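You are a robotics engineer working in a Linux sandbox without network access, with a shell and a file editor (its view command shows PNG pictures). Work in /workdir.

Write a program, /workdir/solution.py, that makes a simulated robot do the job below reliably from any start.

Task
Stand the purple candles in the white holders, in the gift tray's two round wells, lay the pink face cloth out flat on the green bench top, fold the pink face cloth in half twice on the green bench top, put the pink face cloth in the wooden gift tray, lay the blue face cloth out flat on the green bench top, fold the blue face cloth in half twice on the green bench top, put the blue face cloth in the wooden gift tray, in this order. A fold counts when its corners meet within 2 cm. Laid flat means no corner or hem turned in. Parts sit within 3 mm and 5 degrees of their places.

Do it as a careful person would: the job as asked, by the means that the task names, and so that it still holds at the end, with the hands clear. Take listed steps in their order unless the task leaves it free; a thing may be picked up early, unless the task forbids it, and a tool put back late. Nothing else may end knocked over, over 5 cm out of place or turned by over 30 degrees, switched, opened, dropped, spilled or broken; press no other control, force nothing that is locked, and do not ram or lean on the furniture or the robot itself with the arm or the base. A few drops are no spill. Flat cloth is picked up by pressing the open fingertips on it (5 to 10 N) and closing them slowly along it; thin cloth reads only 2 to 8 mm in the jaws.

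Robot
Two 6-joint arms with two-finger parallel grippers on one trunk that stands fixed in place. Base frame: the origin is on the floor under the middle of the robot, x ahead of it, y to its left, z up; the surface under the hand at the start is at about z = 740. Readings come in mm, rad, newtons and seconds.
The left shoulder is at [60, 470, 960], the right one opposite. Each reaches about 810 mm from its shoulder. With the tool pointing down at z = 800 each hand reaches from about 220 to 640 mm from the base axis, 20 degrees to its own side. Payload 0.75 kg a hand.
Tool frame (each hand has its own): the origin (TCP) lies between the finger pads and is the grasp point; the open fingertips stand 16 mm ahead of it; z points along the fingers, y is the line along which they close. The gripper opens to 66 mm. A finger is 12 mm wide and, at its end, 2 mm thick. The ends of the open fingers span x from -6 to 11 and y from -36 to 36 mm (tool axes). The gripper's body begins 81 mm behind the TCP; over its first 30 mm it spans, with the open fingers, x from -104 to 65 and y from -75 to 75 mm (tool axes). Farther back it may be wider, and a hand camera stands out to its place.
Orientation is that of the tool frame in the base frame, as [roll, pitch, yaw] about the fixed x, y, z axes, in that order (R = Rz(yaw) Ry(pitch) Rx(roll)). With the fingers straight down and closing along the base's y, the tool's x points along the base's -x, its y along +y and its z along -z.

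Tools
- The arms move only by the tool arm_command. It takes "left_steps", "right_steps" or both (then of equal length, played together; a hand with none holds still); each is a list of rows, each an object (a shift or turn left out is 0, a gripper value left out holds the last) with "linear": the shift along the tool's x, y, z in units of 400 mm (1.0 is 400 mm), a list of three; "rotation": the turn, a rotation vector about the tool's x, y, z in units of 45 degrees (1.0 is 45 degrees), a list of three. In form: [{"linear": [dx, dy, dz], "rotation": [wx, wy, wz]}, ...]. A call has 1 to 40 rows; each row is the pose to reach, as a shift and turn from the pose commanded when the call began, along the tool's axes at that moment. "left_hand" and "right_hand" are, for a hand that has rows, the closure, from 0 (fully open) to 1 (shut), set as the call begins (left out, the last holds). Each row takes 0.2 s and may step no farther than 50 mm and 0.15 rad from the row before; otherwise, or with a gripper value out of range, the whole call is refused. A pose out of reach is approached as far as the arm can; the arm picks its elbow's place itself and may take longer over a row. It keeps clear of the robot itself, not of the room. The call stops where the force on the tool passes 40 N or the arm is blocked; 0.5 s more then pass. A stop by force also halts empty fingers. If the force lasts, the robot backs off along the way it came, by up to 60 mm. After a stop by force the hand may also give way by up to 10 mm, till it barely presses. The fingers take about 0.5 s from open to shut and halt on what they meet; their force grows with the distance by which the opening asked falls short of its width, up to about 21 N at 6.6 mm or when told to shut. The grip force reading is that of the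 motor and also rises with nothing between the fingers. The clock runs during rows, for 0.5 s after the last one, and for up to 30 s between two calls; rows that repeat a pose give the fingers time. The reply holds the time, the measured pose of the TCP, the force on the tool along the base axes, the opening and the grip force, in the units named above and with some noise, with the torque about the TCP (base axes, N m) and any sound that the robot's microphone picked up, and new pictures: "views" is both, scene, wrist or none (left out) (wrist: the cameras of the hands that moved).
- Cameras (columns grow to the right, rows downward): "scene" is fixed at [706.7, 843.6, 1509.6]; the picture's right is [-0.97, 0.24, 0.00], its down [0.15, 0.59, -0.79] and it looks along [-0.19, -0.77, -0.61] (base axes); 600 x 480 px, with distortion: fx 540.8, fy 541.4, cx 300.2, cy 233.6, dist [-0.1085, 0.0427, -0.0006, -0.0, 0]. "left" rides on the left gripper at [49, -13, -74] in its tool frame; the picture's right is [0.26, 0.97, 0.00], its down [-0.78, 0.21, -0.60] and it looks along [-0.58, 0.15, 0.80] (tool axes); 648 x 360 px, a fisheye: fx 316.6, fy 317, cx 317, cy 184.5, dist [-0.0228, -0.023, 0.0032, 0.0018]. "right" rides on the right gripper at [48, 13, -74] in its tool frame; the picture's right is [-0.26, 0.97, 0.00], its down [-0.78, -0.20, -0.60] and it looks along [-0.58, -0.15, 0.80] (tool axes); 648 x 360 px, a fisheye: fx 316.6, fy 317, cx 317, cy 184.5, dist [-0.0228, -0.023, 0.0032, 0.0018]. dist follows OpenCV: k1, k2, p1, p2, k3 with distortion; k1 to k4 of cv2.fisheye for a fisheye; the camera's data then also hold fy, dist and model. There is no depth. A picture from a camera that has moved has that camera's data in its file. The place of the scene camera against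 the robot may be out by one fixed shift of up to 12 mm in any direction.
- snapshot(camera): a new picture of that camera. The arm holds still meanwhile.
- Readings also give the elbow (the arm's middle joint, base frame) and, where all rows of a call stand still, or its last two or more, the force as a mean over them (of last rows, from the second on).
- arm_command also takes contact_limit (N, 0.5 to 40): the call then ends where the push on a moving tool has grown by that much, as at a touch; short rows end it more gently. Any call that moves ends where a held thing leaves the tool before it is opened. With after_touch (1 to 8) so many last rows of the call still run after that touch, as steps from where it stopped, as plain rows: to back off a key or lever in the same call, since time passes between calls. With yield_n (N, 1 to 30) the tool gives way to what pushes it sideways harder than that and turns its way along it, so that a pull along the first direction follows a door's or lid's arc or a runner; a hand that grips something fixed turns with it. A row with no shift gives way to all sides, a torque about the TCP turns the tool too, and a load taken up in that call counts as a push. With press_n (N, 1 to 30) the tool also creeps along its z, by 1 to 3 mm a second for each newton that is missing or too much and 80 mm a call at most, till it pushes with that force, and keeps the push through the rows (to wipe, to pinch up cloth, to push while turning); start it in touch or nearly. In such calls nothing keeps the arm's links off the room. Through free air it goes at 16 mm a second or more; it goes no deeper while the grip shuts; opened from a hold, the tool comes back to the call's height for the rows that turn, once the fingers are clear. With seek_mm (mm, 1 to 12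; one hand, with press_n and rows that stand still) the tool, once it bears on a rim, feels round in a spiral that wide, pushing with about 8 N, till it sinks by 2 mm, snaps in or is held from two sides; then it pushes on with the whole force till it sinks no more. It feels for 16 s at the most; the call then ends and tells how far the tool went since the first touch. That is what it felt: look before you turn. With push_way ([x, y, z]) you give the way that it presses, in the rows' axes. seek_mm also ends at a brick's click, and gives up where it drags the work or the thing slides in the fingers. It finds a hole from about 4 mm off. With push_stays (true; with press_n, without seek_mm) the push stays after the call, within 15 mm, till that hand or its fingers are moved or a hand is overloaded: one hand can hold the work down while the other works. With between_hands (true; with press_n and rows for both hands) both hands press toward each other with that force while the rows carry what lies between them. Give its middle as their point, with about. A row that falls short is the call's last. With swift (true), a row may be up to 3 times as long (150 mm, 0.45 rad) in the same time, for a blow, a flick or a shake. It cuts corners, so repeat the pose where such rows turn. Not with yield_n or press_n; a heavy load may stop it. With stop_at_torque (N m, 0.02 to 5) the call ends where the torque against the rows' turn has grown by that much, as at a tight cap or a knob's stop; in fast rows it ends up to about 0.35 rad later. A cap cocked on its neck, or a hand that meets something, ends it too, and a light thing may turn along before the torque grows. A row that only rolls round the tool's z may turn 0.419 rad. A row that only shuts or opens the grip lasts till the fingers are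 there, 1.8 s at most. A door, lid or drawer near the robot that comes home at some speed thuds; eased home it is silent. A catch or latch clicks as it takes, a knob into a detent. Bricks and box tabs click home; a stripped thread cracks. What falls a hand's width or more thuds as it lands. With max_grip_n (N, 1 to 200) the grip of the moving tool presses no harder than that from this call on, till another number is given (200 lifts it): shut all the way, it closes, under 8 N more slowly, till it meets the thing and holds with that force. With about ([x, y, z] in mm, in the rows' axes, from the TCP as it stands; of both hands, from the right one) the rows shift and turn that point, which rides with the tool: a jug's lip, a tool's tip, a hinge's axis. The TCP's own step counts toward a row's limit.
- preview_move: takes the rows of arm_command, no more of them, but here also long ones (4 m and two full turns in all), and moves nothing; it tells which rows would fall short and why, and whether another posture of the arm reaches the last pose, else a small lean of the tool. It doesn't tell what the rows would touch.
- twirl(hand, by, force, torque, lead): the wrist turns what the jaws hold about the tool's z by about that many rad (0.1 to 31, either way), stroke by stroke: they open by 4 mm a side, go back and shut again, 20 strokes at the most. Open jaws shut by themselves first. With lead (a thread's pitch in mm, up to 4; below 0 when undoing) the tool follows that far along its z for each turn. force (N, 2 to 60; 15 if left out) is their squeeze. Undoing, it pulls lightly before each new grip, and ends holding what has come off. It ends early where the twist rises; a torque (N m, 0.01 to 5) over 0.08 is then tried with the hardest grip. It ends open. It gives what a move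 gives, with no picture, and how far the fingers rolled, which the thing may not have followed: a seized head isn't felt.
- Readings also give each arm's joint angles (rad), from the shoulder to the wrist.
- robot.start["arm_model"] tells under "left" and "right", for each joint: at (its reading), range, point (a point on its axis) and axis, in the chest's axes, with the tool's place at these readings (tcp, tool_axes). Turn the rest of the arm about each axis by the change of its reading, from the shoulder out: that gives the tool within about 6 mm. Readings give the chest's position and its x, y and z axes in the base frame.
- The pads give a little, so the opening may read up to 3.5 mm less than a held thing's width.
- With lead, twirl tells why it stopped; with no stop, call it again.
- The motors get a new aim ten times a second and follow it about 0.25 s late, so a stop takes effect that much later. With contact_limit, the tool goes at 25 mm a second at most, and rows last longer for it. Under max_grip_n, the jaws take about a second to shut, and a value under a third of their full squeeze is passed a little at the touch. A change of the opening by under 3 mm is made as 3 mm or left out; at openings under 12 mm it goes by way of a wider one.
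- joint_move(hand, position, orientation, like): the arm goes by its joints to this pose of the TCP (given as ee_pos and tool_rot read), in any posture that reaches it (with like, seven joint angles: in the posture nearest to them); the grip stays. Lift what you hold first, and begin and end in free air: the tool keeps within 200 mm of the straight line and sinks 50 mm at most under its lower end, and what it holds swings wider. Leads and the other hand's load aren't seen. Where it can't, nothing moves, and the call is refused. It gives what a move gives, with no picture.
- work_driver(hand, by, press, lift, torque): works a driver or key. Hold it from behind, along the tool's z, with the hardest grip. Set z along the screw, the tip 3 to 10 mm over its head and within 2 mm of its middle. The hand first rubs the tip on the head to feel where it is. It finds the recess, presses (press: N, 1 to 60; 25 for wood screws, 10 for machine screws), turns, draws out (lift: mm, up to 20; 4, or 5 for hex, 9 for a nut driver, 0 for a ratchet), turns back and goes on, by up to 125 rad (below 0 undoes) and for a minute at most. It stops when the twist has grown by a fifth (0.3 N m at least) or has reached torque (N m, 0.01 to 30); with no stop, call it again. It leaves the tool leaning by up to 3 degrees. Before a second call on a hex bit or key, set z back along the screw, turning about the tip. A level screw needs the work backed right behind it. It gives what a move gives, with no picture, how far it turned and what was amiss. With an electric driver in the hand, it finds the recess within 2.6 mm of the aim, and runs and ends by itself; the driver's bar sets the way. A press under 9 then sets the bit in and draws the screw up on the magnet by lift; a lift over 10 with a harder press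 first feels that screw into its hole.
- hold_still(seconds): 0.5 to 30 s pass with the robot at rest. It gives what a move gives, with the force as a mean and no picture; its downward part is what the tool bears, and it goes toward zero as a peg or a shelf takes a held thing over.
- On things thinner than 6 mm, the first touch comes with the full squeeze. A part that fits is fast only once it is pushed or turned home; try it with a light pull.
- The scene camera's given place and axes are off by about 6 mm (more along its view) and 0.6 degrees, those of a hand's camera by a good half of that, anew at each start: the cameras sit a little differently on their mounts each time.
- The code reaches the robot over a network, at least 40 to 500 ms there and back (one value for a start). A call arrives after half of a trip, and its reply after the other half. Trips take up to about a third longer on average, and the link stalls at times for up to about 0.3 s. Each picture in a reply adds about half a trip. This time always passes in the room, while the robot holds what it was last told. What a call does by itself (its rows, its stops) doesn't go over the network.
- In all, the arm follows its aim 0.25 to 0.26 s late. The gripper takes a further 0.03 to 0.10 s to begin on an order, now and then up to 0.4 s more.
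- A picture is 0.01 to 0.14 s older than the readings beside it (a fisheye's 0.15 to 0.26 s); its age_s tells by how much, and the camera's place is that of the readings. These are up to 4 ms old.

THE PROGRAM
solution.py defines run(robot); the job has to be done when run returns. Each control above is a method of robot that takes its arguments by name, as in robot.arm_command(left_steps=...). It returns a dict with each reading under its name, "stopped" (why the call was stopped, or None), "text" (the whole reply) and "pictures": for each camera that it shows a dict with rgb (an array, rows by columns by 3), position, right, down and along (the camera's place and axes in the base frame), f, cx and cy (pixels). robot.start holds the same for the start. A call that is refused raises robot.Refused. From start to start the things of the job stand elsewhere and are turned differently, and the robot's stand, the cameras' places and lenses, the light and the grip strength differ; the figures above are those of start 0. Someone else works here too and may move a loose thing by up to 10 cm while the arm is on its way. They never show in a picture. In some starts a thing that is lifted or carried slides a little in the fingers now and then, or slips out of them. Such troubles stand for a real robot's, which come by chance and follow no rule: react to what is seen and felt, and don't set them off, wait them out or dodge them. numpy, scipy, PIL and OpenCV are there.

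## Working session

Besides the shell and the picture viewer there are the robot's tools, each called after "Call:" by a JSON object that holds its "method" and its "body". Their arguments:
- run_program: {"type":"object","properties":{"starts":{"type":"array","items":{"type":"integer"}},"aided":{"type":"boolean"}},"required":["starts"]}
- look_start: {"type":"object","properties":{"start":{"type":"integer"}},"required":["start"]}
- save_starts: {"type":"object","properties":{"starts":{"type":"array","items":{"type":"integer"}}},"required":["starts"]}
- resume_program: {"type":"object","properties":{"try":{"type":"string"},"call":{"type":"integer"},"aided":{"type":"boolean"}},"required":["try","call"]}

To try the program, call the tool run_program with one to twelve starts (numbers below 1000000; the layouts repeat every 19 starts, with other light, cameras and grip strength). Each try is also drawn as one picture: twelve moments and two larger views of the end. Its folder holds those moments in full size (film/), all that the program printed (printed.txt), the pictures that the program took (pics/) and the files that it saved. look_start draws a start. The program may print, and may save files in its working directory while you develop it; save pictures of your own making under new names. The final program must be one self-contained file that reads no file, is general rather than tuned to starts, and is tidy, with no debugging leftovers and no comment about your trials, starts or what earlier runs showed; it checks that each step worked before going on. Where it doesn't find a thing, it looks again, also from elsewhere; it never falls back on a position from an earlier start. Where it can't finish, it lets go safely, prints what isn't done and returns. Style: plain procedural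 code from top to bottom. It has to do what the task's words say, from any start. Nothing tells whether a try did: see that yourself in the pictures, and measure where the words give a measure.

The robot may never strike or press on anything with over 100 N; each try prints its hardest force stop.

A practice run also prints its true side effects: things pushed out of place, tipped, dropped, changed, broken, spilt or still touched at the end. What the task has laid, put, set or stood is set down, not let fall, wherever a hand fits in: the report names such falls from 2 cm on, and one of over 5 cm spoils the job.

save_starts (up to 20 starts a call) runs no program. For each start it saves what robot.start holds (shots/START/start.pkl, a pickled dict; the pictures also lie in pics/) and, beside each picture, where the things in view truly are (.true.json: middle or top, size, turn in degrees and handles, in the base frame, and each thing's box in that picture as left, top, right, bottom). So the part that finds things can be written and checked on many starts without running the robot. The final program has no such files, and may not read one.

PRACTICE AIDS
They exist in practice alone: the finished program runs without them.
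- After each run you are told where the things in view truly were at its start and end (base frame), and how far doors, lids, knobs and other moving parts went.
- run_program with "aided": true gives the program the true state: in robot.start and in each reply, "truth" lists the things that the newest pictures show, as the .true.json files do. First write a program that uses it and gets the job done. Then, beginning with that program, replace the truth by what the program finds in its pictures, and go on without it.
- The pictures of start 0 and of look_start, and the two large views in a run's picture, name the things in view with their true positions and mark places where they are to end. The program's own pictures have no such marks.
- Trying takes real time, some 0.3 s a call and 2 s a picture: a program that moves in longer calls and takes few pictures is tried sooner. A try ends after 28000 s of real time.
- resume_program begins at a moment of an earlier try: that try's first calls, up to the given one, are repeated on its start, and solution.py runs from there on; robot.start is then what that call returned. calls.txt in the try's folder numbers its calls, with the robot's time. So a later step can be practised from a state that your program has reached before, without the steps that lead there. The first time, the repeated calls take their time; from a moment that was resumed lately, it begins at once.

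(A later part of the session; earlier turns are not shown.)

View /workdir/view/a.png

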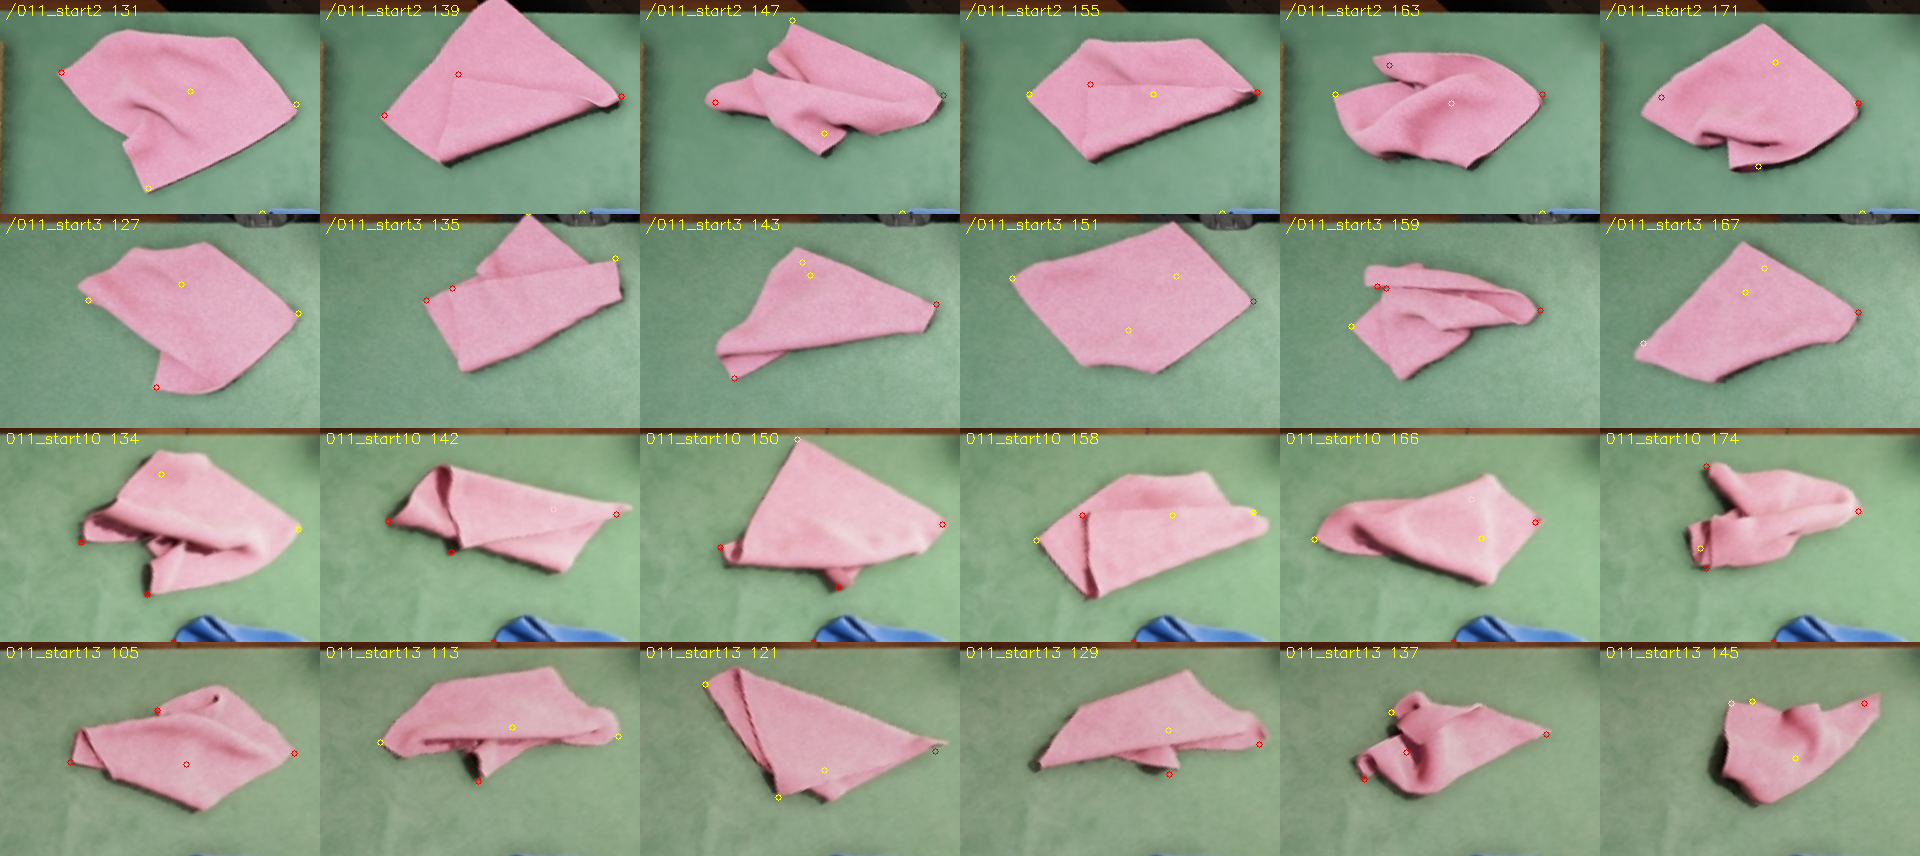

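```bash
cd /workdir; ls; ls runs dev; wc -l src/*.py; cat src/p0_head.py src/p1_motion.py
```

```text
__pycache__
build.sh
dev
pics
runs
sheet.py
shots
solution.py
src
start0
tools_sheet.py
view
dev:
c0.py
c1.py
e1.py
e2.py
e3.py
e4.py
fit_tray.py
fit_views.py
geo.py
lib0.py
off.py
t1.py
t2.py
t3.py
t4.py
t5.py
t6.py
t7.py
t8.py
views.pkl
wrap.py
x.py

runs:
002_start0
003_start0
003_start1
003_start6
003_start7
004_start0
004_start1
004_start4
004_start7
005_start0
005_start1
005_start10
005_start12
005_start4
005_start9
006_start0
006_start1
006_start10
006_start13
006_start2
006_start3
007_start2
007_start22
008_start0
009_start0
010_start0
011_start1
011_start10
011_start13
011_start2
011_start3
011_start5
   41 src/p0_head.py
  206 src/p1_motion.py
  306 src/p2_vision.py
  314 src/p3_parts.py
  867 total
"""Pack the gift tray: stand the candles in their holders in the wells, then flatten, fold and pack both face cloths.

Lengths are in mm and angles in rad. A pose is [x, y, z, yaw, lean_x, lean_y]: the TCP, the turn about the vertical
(0: the fingers close along y and the camera looks along x) and the lean of the fingers away from straight down.
"""
import itertools

import cv2
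import numpy as np
from scipy.optimize import least_squares
from scipy.spatial.transform import Rotation

HANDS = ('left', 'right')
SIDE = {'left': 1.0, 'right': -1.0}
TABLE = 740.0
UP = np.array([0.0, 0.0, 1.0])
FINGERTIP = np.array([3.0, 0.0, 16.0])   # middle between the fingertips, tool frame
OPEN = 66.0
WRIST_TO_TCP = 200.0
PLAY = np.array([3.3, 11.5, 0.0, 8.0, 3.0, 3.5, 3.0]) / 1000   # how far a joint's aim must lead it against friction
REACH = 585.0                            # shoulder to wrist, with a reserve

TRAY_HALF = np.array([200.0, 90.0])      # tray frame: x from the wells' end to the far end, z from the bench top
TRAY_WALL, TRAY_HEIGHT, TRAY_FLOOR = 7.0, 34.0, 5.0
BLOCK_END, BLOCK_HEIGHT = -130.0, 24.0
WELLS, WELL_RADIUS = np.array([[-165.2, -41.6], [-165.2, 41.6]]), 25.3
PARTS = {'holder': {'radius': 24.3, 'height': 48.0, 'grip': 25.0},
         'candle': {'radius': 19.3, 'height': 62.0, 'grip': 21.0}}
HOLDER_BORE, HOLDER_FLOOR = 20.3, 5.0

HUES = {'pink': (-14, 30, 0.10), 'purple': (38, 85, 0.20), 'blue': (105, 165, 0.16),
        'green': (180, 255, 0.13), 'wood': (-85, -38, 0.12)}

rig = {}      # the robot and, for each hand, its readings and its calibration
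world = {}    # what has been found on the bench


class GiveUp(Exception):
    """A step could not be finished."""


# ---------------------------------------------------------------- geometry

def turn(vector):
    return Rotation.from_rotvec(vector).as_matrix()


def rotation_vector(matrix):
    return Rotation.from_matrix(matrix).as_rotvec()


def heading(angle):
    return np.array([np.cos(angle), np.sin(angle)])


def bearing(vector):
    return np.arctan2(vector[1], vector[0])


def wrap(angle):
    return (angle + np.pi) % (2 * np.pi) - np.pi


def length(vector):
    return np.linalg.norm(vector, axis=-1)


def unit(vector):
    return vector / (np.linalg.norm(vector, axis=-1, keepdims=True) + 1e-9)


def tool_axes(pose):
    return turn([pose[5], -pose[4], 0.0]) @ turn(UP * pose[3]) @ np.diag([-1.0, 1.0, -1.0])


def wrist_offset(hand, position, axes):
    return position - WRIST_TO_TCP * axes[:, 2] - rig[hand]['shoulder']


def in_reach(hand, pose):
    return length(wrist_offset(hand, pose[:3], tool_axes(pose))) <= REACH


def arm_bearing(hand, xy):
    return bearing(xy[:2] - rig[hand]['shoulder'][:2])


def pose_at(hand, tip, yaw, lean=(0.0, 0.0)):
    """The pose with the fingertips at tip; the yaw is taken within the wrist's range."""
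    middle = arm_bearing(hand, np.asarray(tip, float))
    pose = np.r_[tip, middle + wrap(yaw - middle), lean]
    pose[:3] -= tool_axes(pose) @ FINGERTIP
    return pose


def needed_lean(hand, tip):
    """The least lean away from the shoulder that brings the fingertips to tip, or None."""
    outward = heading(arm_bearing(hand, np.asarray(tip, float)))
    for angle in np.arange(0.0, 1.2, 0.035):
        if in_reach(hand, pose_at(hand, tip, bearing(outward), angle * outward)):
            return angle * outward
    return None


def tip_of(pose):
    return pose[:3] + tool_axes(pose) @ FINGERTIP


def shifted(pose, shift):
    return pose + np.r_[shift, 0.0, 0.0, 0.0]


# ---------------------------------------------------------------- readings and moves

def arm_plane(hand, position, axes):
    return turn(UP * bearing(wrist_offset(hand, position, axes)))


def update_pose(hand):
    """Turn a hand's readings into its true pose, by its calibration."""
    arm = rig[hand]
    axes = turn(arm_plane(hand, arm['read_at'], arm['read_axes']) @ arm['tilt']) @ arm['read_axes']
    lean = unit(axes[:2, 2]) * np.arccos(np.clip(-axes[2, 2], -1.0, 1.0))
    yaw = bearing(-(turn([-lean[1], lean[0], 0.0]) @ axes)[:, 0])
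    middle = arm_bearing(hand, arm['read_at'])
    arm['axes'] = axes
    arm['pose'] = np.r_[arm['read_at'] + arm['shift'], middle + wrap(yaw - middle), lean]


def take_readings(reply):
    for hand in HANDS:
        if hand + '_ee_pos' in reply:
            arm = rig[hand]
            arm['read_at'] = np.array(reply[hand + '_ee_pos'], float)
            arm['read_axes'] = Rotation.from_euler('xyz', reply[hand + '_tool_rot']).as_matrix()
            arm['angles'], arm['width'] = np.array(reply[hand + '_joint angles']), reply[hand + '_width']
            update_pose(hand)
    return reply


def set_up(robot):
    rig.clear()
    world.clear()
    rig.update(robot=robot, scene_shift=np.zeros(3))
    for hand in HANDS:
        model = robot.start['arm_model'][hand]
        rig[hand] = {'model': model, 'shoulder': np.add(robot.start['chest position'], model['point'][1]),
                     'tilt': np.zeros(3), 'shift': np.zeros(3), 'mount': np.zeros(3), 'lead': np.zeros(7)}
    take_readings(robot.hold_still(seconds=0.5))
    for hand in HANDS:
        rig[hand]['sent_axes'] = rig[hand]['read_axes']


def jacobian(hand, angles):
    """The TCP's shift and turn for a turn of each joint."""
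    model = rig[hand]['model']
    points, axes = np.array(model['point'] + [model['tcp']], float), np.array(model['axis'], float)
    for joint, change in enumerate(angles - model['at']):
        rotation = turn(axes[joint] * change)
        points[joint:] = points[joint] + (points[joint:] - points[joint]) @ rotation.T
        axes[joint:] = axes[joint:] @ rotation.T
    return np.vstack([np.cross(axes, points[-1] - points[:-1]).T, axes.T])


def rows_through(hand, poses):
    """The rows that take the hand through true poses, with the aims leading the joints the way they turn."""
    arm, rows = rig[hand], []
    angles, lead, wanted, sent = arm['angles'], arm['lead'], arm['lead'], arm['sent_axes']
    weight = np.array([1.0, 1.0, 1.0, 200.0, 200.0, 200.0])
    for before, pose in zip([arm['pose']] + poses, poses):
        rates = jacobian(hand, angles)
        step = np.r_[pose[:3] - before[:3], rotation_vector(tool_axes(pose) @ tool_axes(before).T)]
        change = np.linalg.lstsq(rates * weight[:, None], step * weight, rcond=0.02)[0]
        angles, wanted = angles + change, np.clip(wanted + 8.0 * change, -PLAY, PLAY)
        lead = lead + np.clip(wanted - lead, -PLAY, PLAY)
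        extra = rates @ (lead - arm['lead'])
        position, axes = pose[:3] - arm['shift'], tool_axes(pose)
        axes = turn(extra[3:]) @ turn(-arm_plane(hand, position, axes) @ arm['tilt']) @ axes
        rows.append({'linear': (sent.T @ (position + extra[:3] - arm['read_at']) / 400.0).tolist(),
                     'rotation': (rotation_vector(sent.T @ axes @ arm['read_axes'].T @ sent) / (np.pi / 4)).tolist()})
    arm['lead'] = lead
    return rows


def send(rows, grip, options):
    """One arm_command; grip is the opening, for all hands that have rows or by hand."""
    for hand in rows:
        options[hand + '_steps'] = rows[hand]
        opening = grip.get(hand) if isinstance(grip, dict) else grip
        if opening is not None:
            options[hand + '_hand'] = float(np.clip(1.0 - opening / OPEN, 0.0, 1.0))
    reply = take_readings(rig['robot'].arm_command(**options))
    for hand in rows:
        arm = rig[hand]
        arm['sent_axes'] = arm['sent_axes'] @ turn(np.array(rows[hand][-1]['rotation']) * np.pi / 4)
        if 'measured' in (reply['stopped'] or '') or length(rotation_vector(arm['sent_axes'].T @ arm['read_axes'])) > 0.12:
            arm['sent_axes'], arm['lead'] = arm['read_axes'], np.zeros(7)
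    return reply


def move(paths, speed=190.0, grip=None, rest=0, views=None, **options):
    """Move hands together through lists of poses of equal length; speed (mm/s) may be given for each leg."""
    hands = list(paths)
    legs = np.array([[rig[hand]['pose']] + list(paths[hand]) for hand in hands]).transpose(1, 0, 2)
    speeds = np.broadcast_to(speed, len(legs) - 1)
    steps = []
    for start, end, leg_speed in zip(legs, legs[1:], speeds):
        swing = np.abs(end[:, 3] - start[:, 3]) + length(end[:, 4:] - start[:, 4:])
        count = int(np.ceil(max(length(end[:, :3] - start[:, :3]).max() / (0.2 * leg_speed), swing.max() / 0.12, 1)))
        steps += [start + (end - start) * k / count for k in range(1, count + 1)]
    steps += [steps[-1]] * max(rest, 2 - len(steps))
    for first in range(0, len(steps), 40):
        part = steps[first:first + 40]
        rows = {hand: rows_through(hand, [step[k] for step in part]) for k, hand in enumerate(hands)}
        last = {'views': views} if views and first + 40 >= len(steps) else {}
        reply = send(rows, grip, {**options, **last})
        if reply['stopped']:
            break
    return reply


def go(hand, *poses, **options):
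    return move({hand: poses}, **options)


def stay(hands, rows=2, grip=None, **options):
    """Keep the commanded poses while the fingers move or the tool presses."""
    still = [{'linear': [0.0, 0.0, 0.0], 'rotation': [0.0, 0.0, 0.0]}] * rows
    return send({hand: still for hand in hands}, grip, options)


def raised(hand, height):
    """The hand's present pose with the fingertips at least this high over the bench."""
    pose = rig[hand]['pose']
    return shifted(pose, UP * max(0.0, TABLE + height - tip_of(pose)[2]))


def parking_pose(hand):
    return pose_at(hand, np.r_[rig[hand]['shoulder'][:2] + [185.0, -20.0 * SIDE[hand]], TABLE + 250.0], 0.0)


def park(hands=HANDS, views=None):
    """Lift the hands and take them out of the scene camera's way."""
    hands = [hand for hand in hands if length(rig[hand]['pose'][:3] - parking_pose(hand)[:3]) > 30.0] or hands[:1]
    return move({hand: [raised(hand, 130.0), parking_pose(hand)] for hand in hands}, views=views)
```

```bash
cd /workdir; cat src/p2_vision.py
```

```text
# ---------------------------------------------------------------- pictures

def picture(camera, reply=None):
    """A camera's picture (from the reply, else a new one) with its calibrated place and its colour maps."""
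    if reply is None or camera not in (reply.get('pictures') or {}):
        reply = rig['robot'].snapshot(camera=camera)
    pic = dict(reply['pictures'][camera])
    pic['axes'] = np.array([pic['right'], pic['down'], pic['along']], float)
    pic['position'] = np.array(pic['position'], float)
    if camera == 'scene':
        pic['position'] += rig['scene_shift']
    else:
        arm = rig[camera]
        change = arm['axes'] @ arm['read_axes'].T
        pic['position'] = arm['pose'][:3] + change @ (pic['position'] - arm['read_at']) + arm['axes'] @ arm['mount']
        pic['axes'] = pic['axes'] @ change.T
    pic['log'] = np.log(cv2.GaussianBlur(np.asarray(pic['rgb'], np.float32), (0, 0), 0.8) + 8.0)
    red, blue = pic['log'][..., 0] - pic['log'][..., 1], pic['log'][..., 2] - pic['log'][..., 1]
    pic['hue'], pic['chroma'] = np.degrees(np.arctan2(blue, red)), np.hypot(red, blue)
    pic['greenness'] = -(red + blue) / 2
    dark = ((pic['log'].max(axis=2) < np.log(46.0)) & ((blue < 0.15) | (pic['chroma'] < 0.25))).astype(np.uint8)
    pic['dark'] = cv2.morphologyEx(dark, cv2.MORPH_OPEN, np.ones((7, 7), np.uint8)) > 0
    return pic


def colour(pic, name):
    low, high, chroma = HUES[name]
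    in_hue = (pic['hue'] - low) % 360 < high - low
    return (in_hue & (pic['chroma'] > chroma) & (pic['log'].max(axis=2) > np.log(36.0))).astype(np.float32)


def project(pic, points):
    x, y, z = np.moveaxis((points - pic['position']) @ pic['axes'].T, -1, 0)
    k = pic['dist']
    if pic['model'] == 'fisheye':
        radius = np.hypot(x, y) + 1e-9
        angle = np.arctan2(radius, z)
        scale = angle * np.polyval([k[3], k[2], k[1], k[0], 1.0], np.minimum(angle, 1.3) ** 2) / radius
        u, v = x * scale, y * scale
    else:
        x, y = x / np.maximum(z, 1.0), y / np.maximum(z, 1.0)
        square = x * x + y * y
        scale = np.polyval([k[4], k[1], k[0], 1.0], square)
        u = x * scale + 2 * k[2] * x * y + k[3] * (square + 2 * x * x)
        v = y * scale + 2 * k[3] * x * y + k[2] * (square + 2 * y * y)
    return np.stack([pic['cx'] + pic['f'] * u, pic['cy'] + pic['fy'] * v], axis=-1)


def sample(image, pixels, outside=0.0):
    pixels = pixels.astype(np.float32)
    return cv2.remap(np.asarray(image, np.float32), pixels[..., 0], pixels[..., 1], cv2.INTER_LINEAR,
                     borderValue=outside)


def grid(low, high, step):
    """Points of a plan of the bench: the first index runs along x, the second along y."""
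    return np.stack(np.meshgrid(np.arange(low[0], high[0], step), np.arange(low[1], high[1], step), indexing='ij'), -1)


def at_height(xy, height):
    xy = np.asarray(xy, float)
    return np.concatenate([xy, np.full(xy.shape[:-1] + (1,), TABLE + height)], axis=-1)


def plan_view(pic, image, points, height, outside=0.0):
    return sample(image, project(pic, at_height(points, height)), outside)


def biggest_patch(mask):
    count, labels, stats, _ = cv2.connectedComponentsWithStats(mask.astype(np.uint8))
    return labels == 1 + np.argmax(stats[1:, cv2.CC_STAT_AREA]) if count > 1 else np.zeros(mask.shape, bool)


# ---------------------------------------------------------------- fitting models to edges

def line_edges(start, end, count):
    points = np.linspace(start, end, 2 * count + 1)[1::2]
    return np.stack([points, points + unit(np.subtract(end, start))], axis=1)


def circle_edges(middle, radius, count, arc=(0.0, 2 * np.pi)):
    angles = np.linspace(*arc, count, endpoint=False)[:, None] + [0.0, 0.03]
    return np.add(middle, radius * np.stack([np.cos(angles), np.sin(angles), 0 * angles], axis=-1))


def displaced(points, motion, pivot):
    return pivot + (points - pivot) @ turn(motion[:3]).T + motion[3:]


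def fit_edges(pic, edges, pivot, spread, widths, motion=np.zeros(6), hidden=None):
    """The rigid motion (turn about pivot, shift) that lays a model's edges on the picture's, and how many then fit."""
    blind = cv2.dilate((pic['dark'] if hidden is None else pic['dark'] | hidden).astype(np.uint8), np.ones((7, 7)))
    index = np.arange(len(edges))
    for width in widths:
        pixels = project(pic, displaced(edges, motion, pivot))
        normals = unit(pixels[:, 1] - pixels[:, 0])[:, ::-1] * [-1.0, 1.0]
        offsets = np.arange(-width - 1.0, width + 1.1, 0.5)
        across = pixels[:, :1] + normals[:, None] * offsets[:, None]
        profile, offsets = np.exp(sample(pic['log'], across)), offsets[2:-2]
        profile /= profile.mean(axis=(1, 2), keepdims=True)
        unseen = sample(blind, across, 1.0)[:, 2:-2] > 0
        contrast = length(profile[:, 4:] - profile[:, :-4]) * ~unseen
        best = np.clip((contrast * np.exp(-0.5 * (offsets / width) ** 2)).argmax(axis=1), 1, len(offsets) - 2)
        before, peak, after = (contrast[index, best + k] for k in (-1, 0, 1))
        found = (peak > 0.1) & (peak >= np.maximum(before, after)) & ~unseen[:, len(offsets) // 2]
        offset = offsets[best] + 0.25 * (before - after) / np.minimum(before - 2 * peak + after, -1e-6)
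        targets, normals = (pixels[:, 0] + normals * offset[:, None])[found], normals[found]

        def misses(trial):
            gaps = ((project(pic, displaced(edges[found, 0], trial, pivot)) - targets) * normals).sum(axis=1)
            return np.r_[np.sign(gaps) * np.sqrt(2 * np.log1p((gaps / 0.7) ** 2)) * 0.5, trial / spread]

        result = least_squares(misses, motion, x_scale=spread, max_nfev=20)
        motion = result.x
    return motion, int((np.abs(result.fun[:-6]) < 0.6).sum())


# ---------------------------------------------------------------- the tray, the bench and the hands' calibration

def from_tray(points):
    """Tray frame to base frame."""
    x, y, yaw = world['tray']
    return np.asarray(points, float) @ turn(UP * yaw).T + [x, y, TABLE]


def to_tray(points):
    x, y, yaw = world['tray']
    return (np.asarray(points, float) - [x, y, TABLE]) @ turn(UP * yaw)


def tray_outline(pic):
    """Samples of the tray's outline as this camera sees it, and the outward directions there (tray frame)."""
    eye = to_tray(pic['position'])
    edges, outward = [], []
    for axis, sign in itertools.product((0, 1), (-1, 1)):
        out = np.eye(3)[axis] * sign
        along = np.eye(3)[1 - axis] * TRAY_HALF[1 - axis]
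        top = BLOCK_HEIGHT if (axis, sign) == (0, -1) else TRAY_HEIGHT
        middle = out * TRAY_HALF[axis] + UP * (0.0 if eye @ out > TRAY_HALF[axis] else top)
        edges.append(line_edges(middle - along, middle + along, 30 if axis else 18))
        outward += [out] * len(edges[-1])
    return np.concatenate(edges), np.array(outward)


def tray_edges(pic):
    (x, y), wall, top, block = TRAY_HALF, TRAY_WALL, TRAY_HEIGHT, BLOCK_HEIGHT
    edges = [tray_outline(pic)[0], line_edges([x - wall, wall - y, top], [x - wall, y - wall, top], 12),
             line_edges([BLOCK_END, wall - y, block], [BLOCK_END, y - wall, block], 14)]
    for sign in (-1, 1):
        edges.append(line_edges([-x, sign * (y - wall), top], [x - wall, sign * (y - wall), top], 30))
        if sign * to_tray(pic['position'])[1] > y:
            edges.append(line_edges([-x, sign * y, top], [x, sign * y, top], 30))
    for well, filled in zip(WELLS, world['filled']):
        if not filled:
            edges.append(circle_edges(np.r_[well, block], WELL_RADIUS, 36))
    return from_tray(np.concatenate(edges))


def align_tray(pic, pivot, spread):
    """The motion of the tray's model that fits the picture: first by its colour against the bench, then by edges."""
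    outline, outward = tray_outline(pic)
    woodness = colour(pic, 'wood') - colour(pic, 'green')
    random = np.random.default_rng(0)
    motion, scatter, fits = np.zeros(6), spread * 1.3, []
    for margin in (20.0, 16.0, 12.0, 9.0, 7.0, 5.0, 4.0, 3.0, 3.0, 2.0, 2.0, 2.0):
        probes = from_tray(np.array([outline[:, 0] - outward * margin, outline[:, 0] + outward * margin]))
        trials = motion + random.normal(size=(400, 6)) * scatter
        pixels = project(pic, np.array([displaced(probes, trial, pivot) for trial in trials]))
        smooth = cv2.GaussianBlur(woodness, (0, 0), 0.4 * margin)
        scores = (sample(smooth, pixels[:, 0]) - sample(smooth, pixels[:, 1])).sum(axis=1)
        best = trials[np.argsort(0.5 * ((trials / spread) ** 2).sum(axis=1) - scores)[:25]]
        motion, scatter = best.mean(axis=0), 0.4 * scatter + 0.6 * best.std(axis=0)
    for start in [motion, *best[:4]]:
        fits.append(fit_edges(pic, tray_edges(pic), pivot, spread, (5, 3, 2, 2), start))
    return max(fits, key=lambda fit: fit[1])


def find_bench(pic):
    """Find the green top in a scene picture; False if it doesn't show."""
    points = grid((100.0, -900.0), (1200.0, 900.0), 3.0)
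    green = (plan_view(pic, colour(pic, 'green'), points, 0.0) > 0.5).astype(np.uint8)
    green = biggest_patch(cv2.morphologyEx(green, cv2.MORPH_OPEN, np.ones((3, 3))))
    if green.sum() < 15000:
        return False
    world['bench'] = np.percentile(points[green], [0.1, 99.9], axis=0)
    return True


def find_tray(pic):
    """Find the tray in a scene picture; False if it doesn't show."""
    points = grid(world['bench'][0] - 10.0, world['bench'][1] + 10.0, 3.0)
    wood = biggest_patch(plan_view(pic, colour(pic, 'wood'), points, TRAY_HEIGHT / 2) > 0.5)
    if wood.sum() < 2000:
        return False
    middle, sides, angle = cv2.minAreaRect(points[wood].astype(np.float32))
    yaw = np.radians(angle) + (np.pi / 2 if sides[1] > sides[0] else 0.0)
    known, fits = world.get('tray'), []
    for end in (0.0, np.pi):
        if known is None or np.cos(yaw + end - known[2]) > 0.0:
            world['tray'] = np.r_[middle, wrap(yaw + end)]
            motion, count = align_tray(pic, at_height(middle, 0.0), np.array([0.004, 0.004, 0.03, 8.0, 8.0, 6.0]))
            fits.append((count, world['tray'] + motion[[3, 4, 2]], motion[5]))
    count, found, world['tray_rise'] = max(fits, key=lambda fit: fit[0])
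    world['tray'] = found if count > 70 else known
    dbg('tray', [f[0] for f in fits], found, np.degrees(found[2]), world['tray_rise'])
    return count > 70


def on_bench(xy, margin):
    low, high = world['bench']
    return np.all((xy > low + margin) & (xy < high - margin), axis=-1)


def calibrate_mount(hand, pic):
    """Correct the camera's place on the hand by where the tips of the open fingers show."""
    arm, step = rig[hand], 0.25
    outline = grid((-10.0, -8.0), (16.1, 12.1), step)
    x, y = outline[..., 0], outline[..., 1]
    finger = ((y > 0) & (x < 8.0 - 0.33 * y) & (y > -0.45 * (2.0 + x))).astype(np.float32)
    tips = []
    for sign in (-1, 1):
        window = (grid((-18.0, -16.0), (24.1, 20.1), step) + [0.0, OPEN / 2]) * [1, sign]
        points = np.concatenate([window, np.full(window.shape[:2] + (1,), FINGERTIP[2])], axis=-1)
        seen = sample(pic['log'].max(axis=2) < np.log(62.0), project(pic, arm['pose'][:3] + points @ arm['axes'].T))
        _, quality, _, (column, row) = cv2.minMaxLoc(cv2.matchTemplate(seen, finger, cv2.TM_CCOEFF_NORMED))
        if quality < 0.8:
            return False
        tips.append([row * step - 8.0, sign * (OPEN / 2 + column * step - 8.0), FINGERTIP[2]])
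    eye = arm['axes'].T @ (pic['position'] - arm['pose'][:3])
    scale = OPEN / (tips[1][1] - tips[0][1])
    arm['mount'] = arm['mount'] + UP * FINGERTIP[2] - (np.mean(tips, axis=0) - eye) * scale - eye
    return True


def correct_hand(hand, motion):
    """Take a motion of the tray's model about the TCP as an error of the hand's pose."""
    arm = rig[hand]
    arm['tilt'] = arm['tilt'] - arm_plane(hand, arm['read_at'], arm['read_axes']).T @ motion[:3]
    arm['shift'] = arm['shift'] - turn(-motion[:3]) @ motion[3:]
    update_pose(hand)


# ---------------------------------------------------------------- holders and candles

def ring_mean(image, inner, outer, step):
    reach = int(np.ceil(outer / step))
    radius = length(grid((-reach, -reach), (reach + 1, reach + 1), 1.0)) * step
    kernel = ((radius >= inner) & (radius <= outer)).astype(np.float32)
    return cv2.filter2D(image, -1, kernel / kernel.sum())


def part_scores(pic, kind, points, step, foot=0.0):
    """For each point of a plan, how much the picture looks like an upright part standing there (0 to 1)."""
    radius, height = PARTS[kind]['radius'], PARTS[kind]['height']
    if kind == 'candle':
        top, middle, low = (plan_view(pic, colour(pic, 'purple'), points, foot + height * k) for k in (1.0, 0.65, 0.3))
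        body = np.minimum.reduce([ring_mean(view, 0.0, radius - 2.0, step) for view in (top, middle, low)])
        return body - 0.4 * ring_mean(top, radius + 1.0, radius + 6.0, step)
    grey = ((pic['greenness'] < 0.12) & (pic['chroma'] < 0.33) & ~pic['dark']).astype(np.float32)
    grey, light = (plan_view(pic, image, points, foot + height) for image in (grey, pic['log'].min(axis=2)))
    rim = ring_mean(light, HOLDER_BORE + 0.5, radius - 0.5, step)
    contrast = np.minimum(rim - ring_mean(light, 13.0, HOLDER_BORE - 2.0, step),
                          rim - ring_mean(light, radius + 2.0, radius + 7.0, step))
    return ring_mean(grey, 0.0, radius, step) * np.tanh(np.maximum(contrast, 0.0) / 0.3)


def find_parts(pic, kind, low, high, step=2.0):
    """Places of up to two upright parts that stand on the bench within a rectangle, the clearest first."""
    points = grid(np.subtract(low, 35.0), np.add(high, 35.0), step)
    in_tray = np.all(np.abs(to_tray(at_height(points, 0.0))[..., :2]) < TRAY_HALF + 8.0, axis=-1)
    inside = np.all((points >= low) & (points <= high), axis=-1) & on_bench(points, -15.0) & ~in_tray
    scores, places = part_scores(pic, kind, points, step) * inside, []
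    while len(places) < 2 and scores.max() > 0.4:
        places.append(points.reshape(-1, 2)[scores.argmax()])
        dbg('quiet', kind, places[-1], scores.max())
        scores = scores * (length(points - places[-1]) > 36.0)
    return places


def part_edges(kind, top, axis, eye):
    """The edges of a part, seen from eye, whose top face has its middle at top."""
    radius, height = PARTS[kind]['radius'], PARTS[kind]['height']
    frame = turn(np.cross(UP, axis))
    view = frame.T @ (eye - top)
    facing, half = bearing(view), np.arccos(min(1.0, radius / length(view[:2])))
    if kind == 'holder':
        edges = [circle_edges(-0.5 * UP, radius - 0.2, 48), circle_edges(-0.7 * UP, HOLDER_BORE, 48)]
    else:
        edges = [circle_edges(0.0 * UP, radius - 1.4, 24, (facing - 1.1, facing + 1.1)),
                 circle_edges(-1.2 * UP, radius, 40, (facing + 1.5, facing + 2 * np.pi - 1.5))]
    if half > 0.5:
        edges.append(circle_edges((2.5 - height) * UP, radius - 0.5, 16, (facing - 0.8 * half, facing + 0.8 * half)))
        for sign in (-1, 1):
            side = np.r_[radius * heading(facing + sign * half), 0.0]
            edges.append(line_edges(side - 8.0 * UP, side + (6.0 - height) * UP, 8))
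    return top + np.concatenate(edges) @ frame.T


def fit_part(pic, kind, top, axis, spread):
    """Refine the middle of a part's top face and its axis; also gives how many edge points fit."""
    for widths in ((10, 6, 4), (3, 2, 2)):
        motion, count = fit_edges(pic, part_edges(kind, top, axis, pic['position']), top, spread, widths)
        top, axis = top + motion[3:], turn(motion[:3]) @ axis
    return top, axis, count
```

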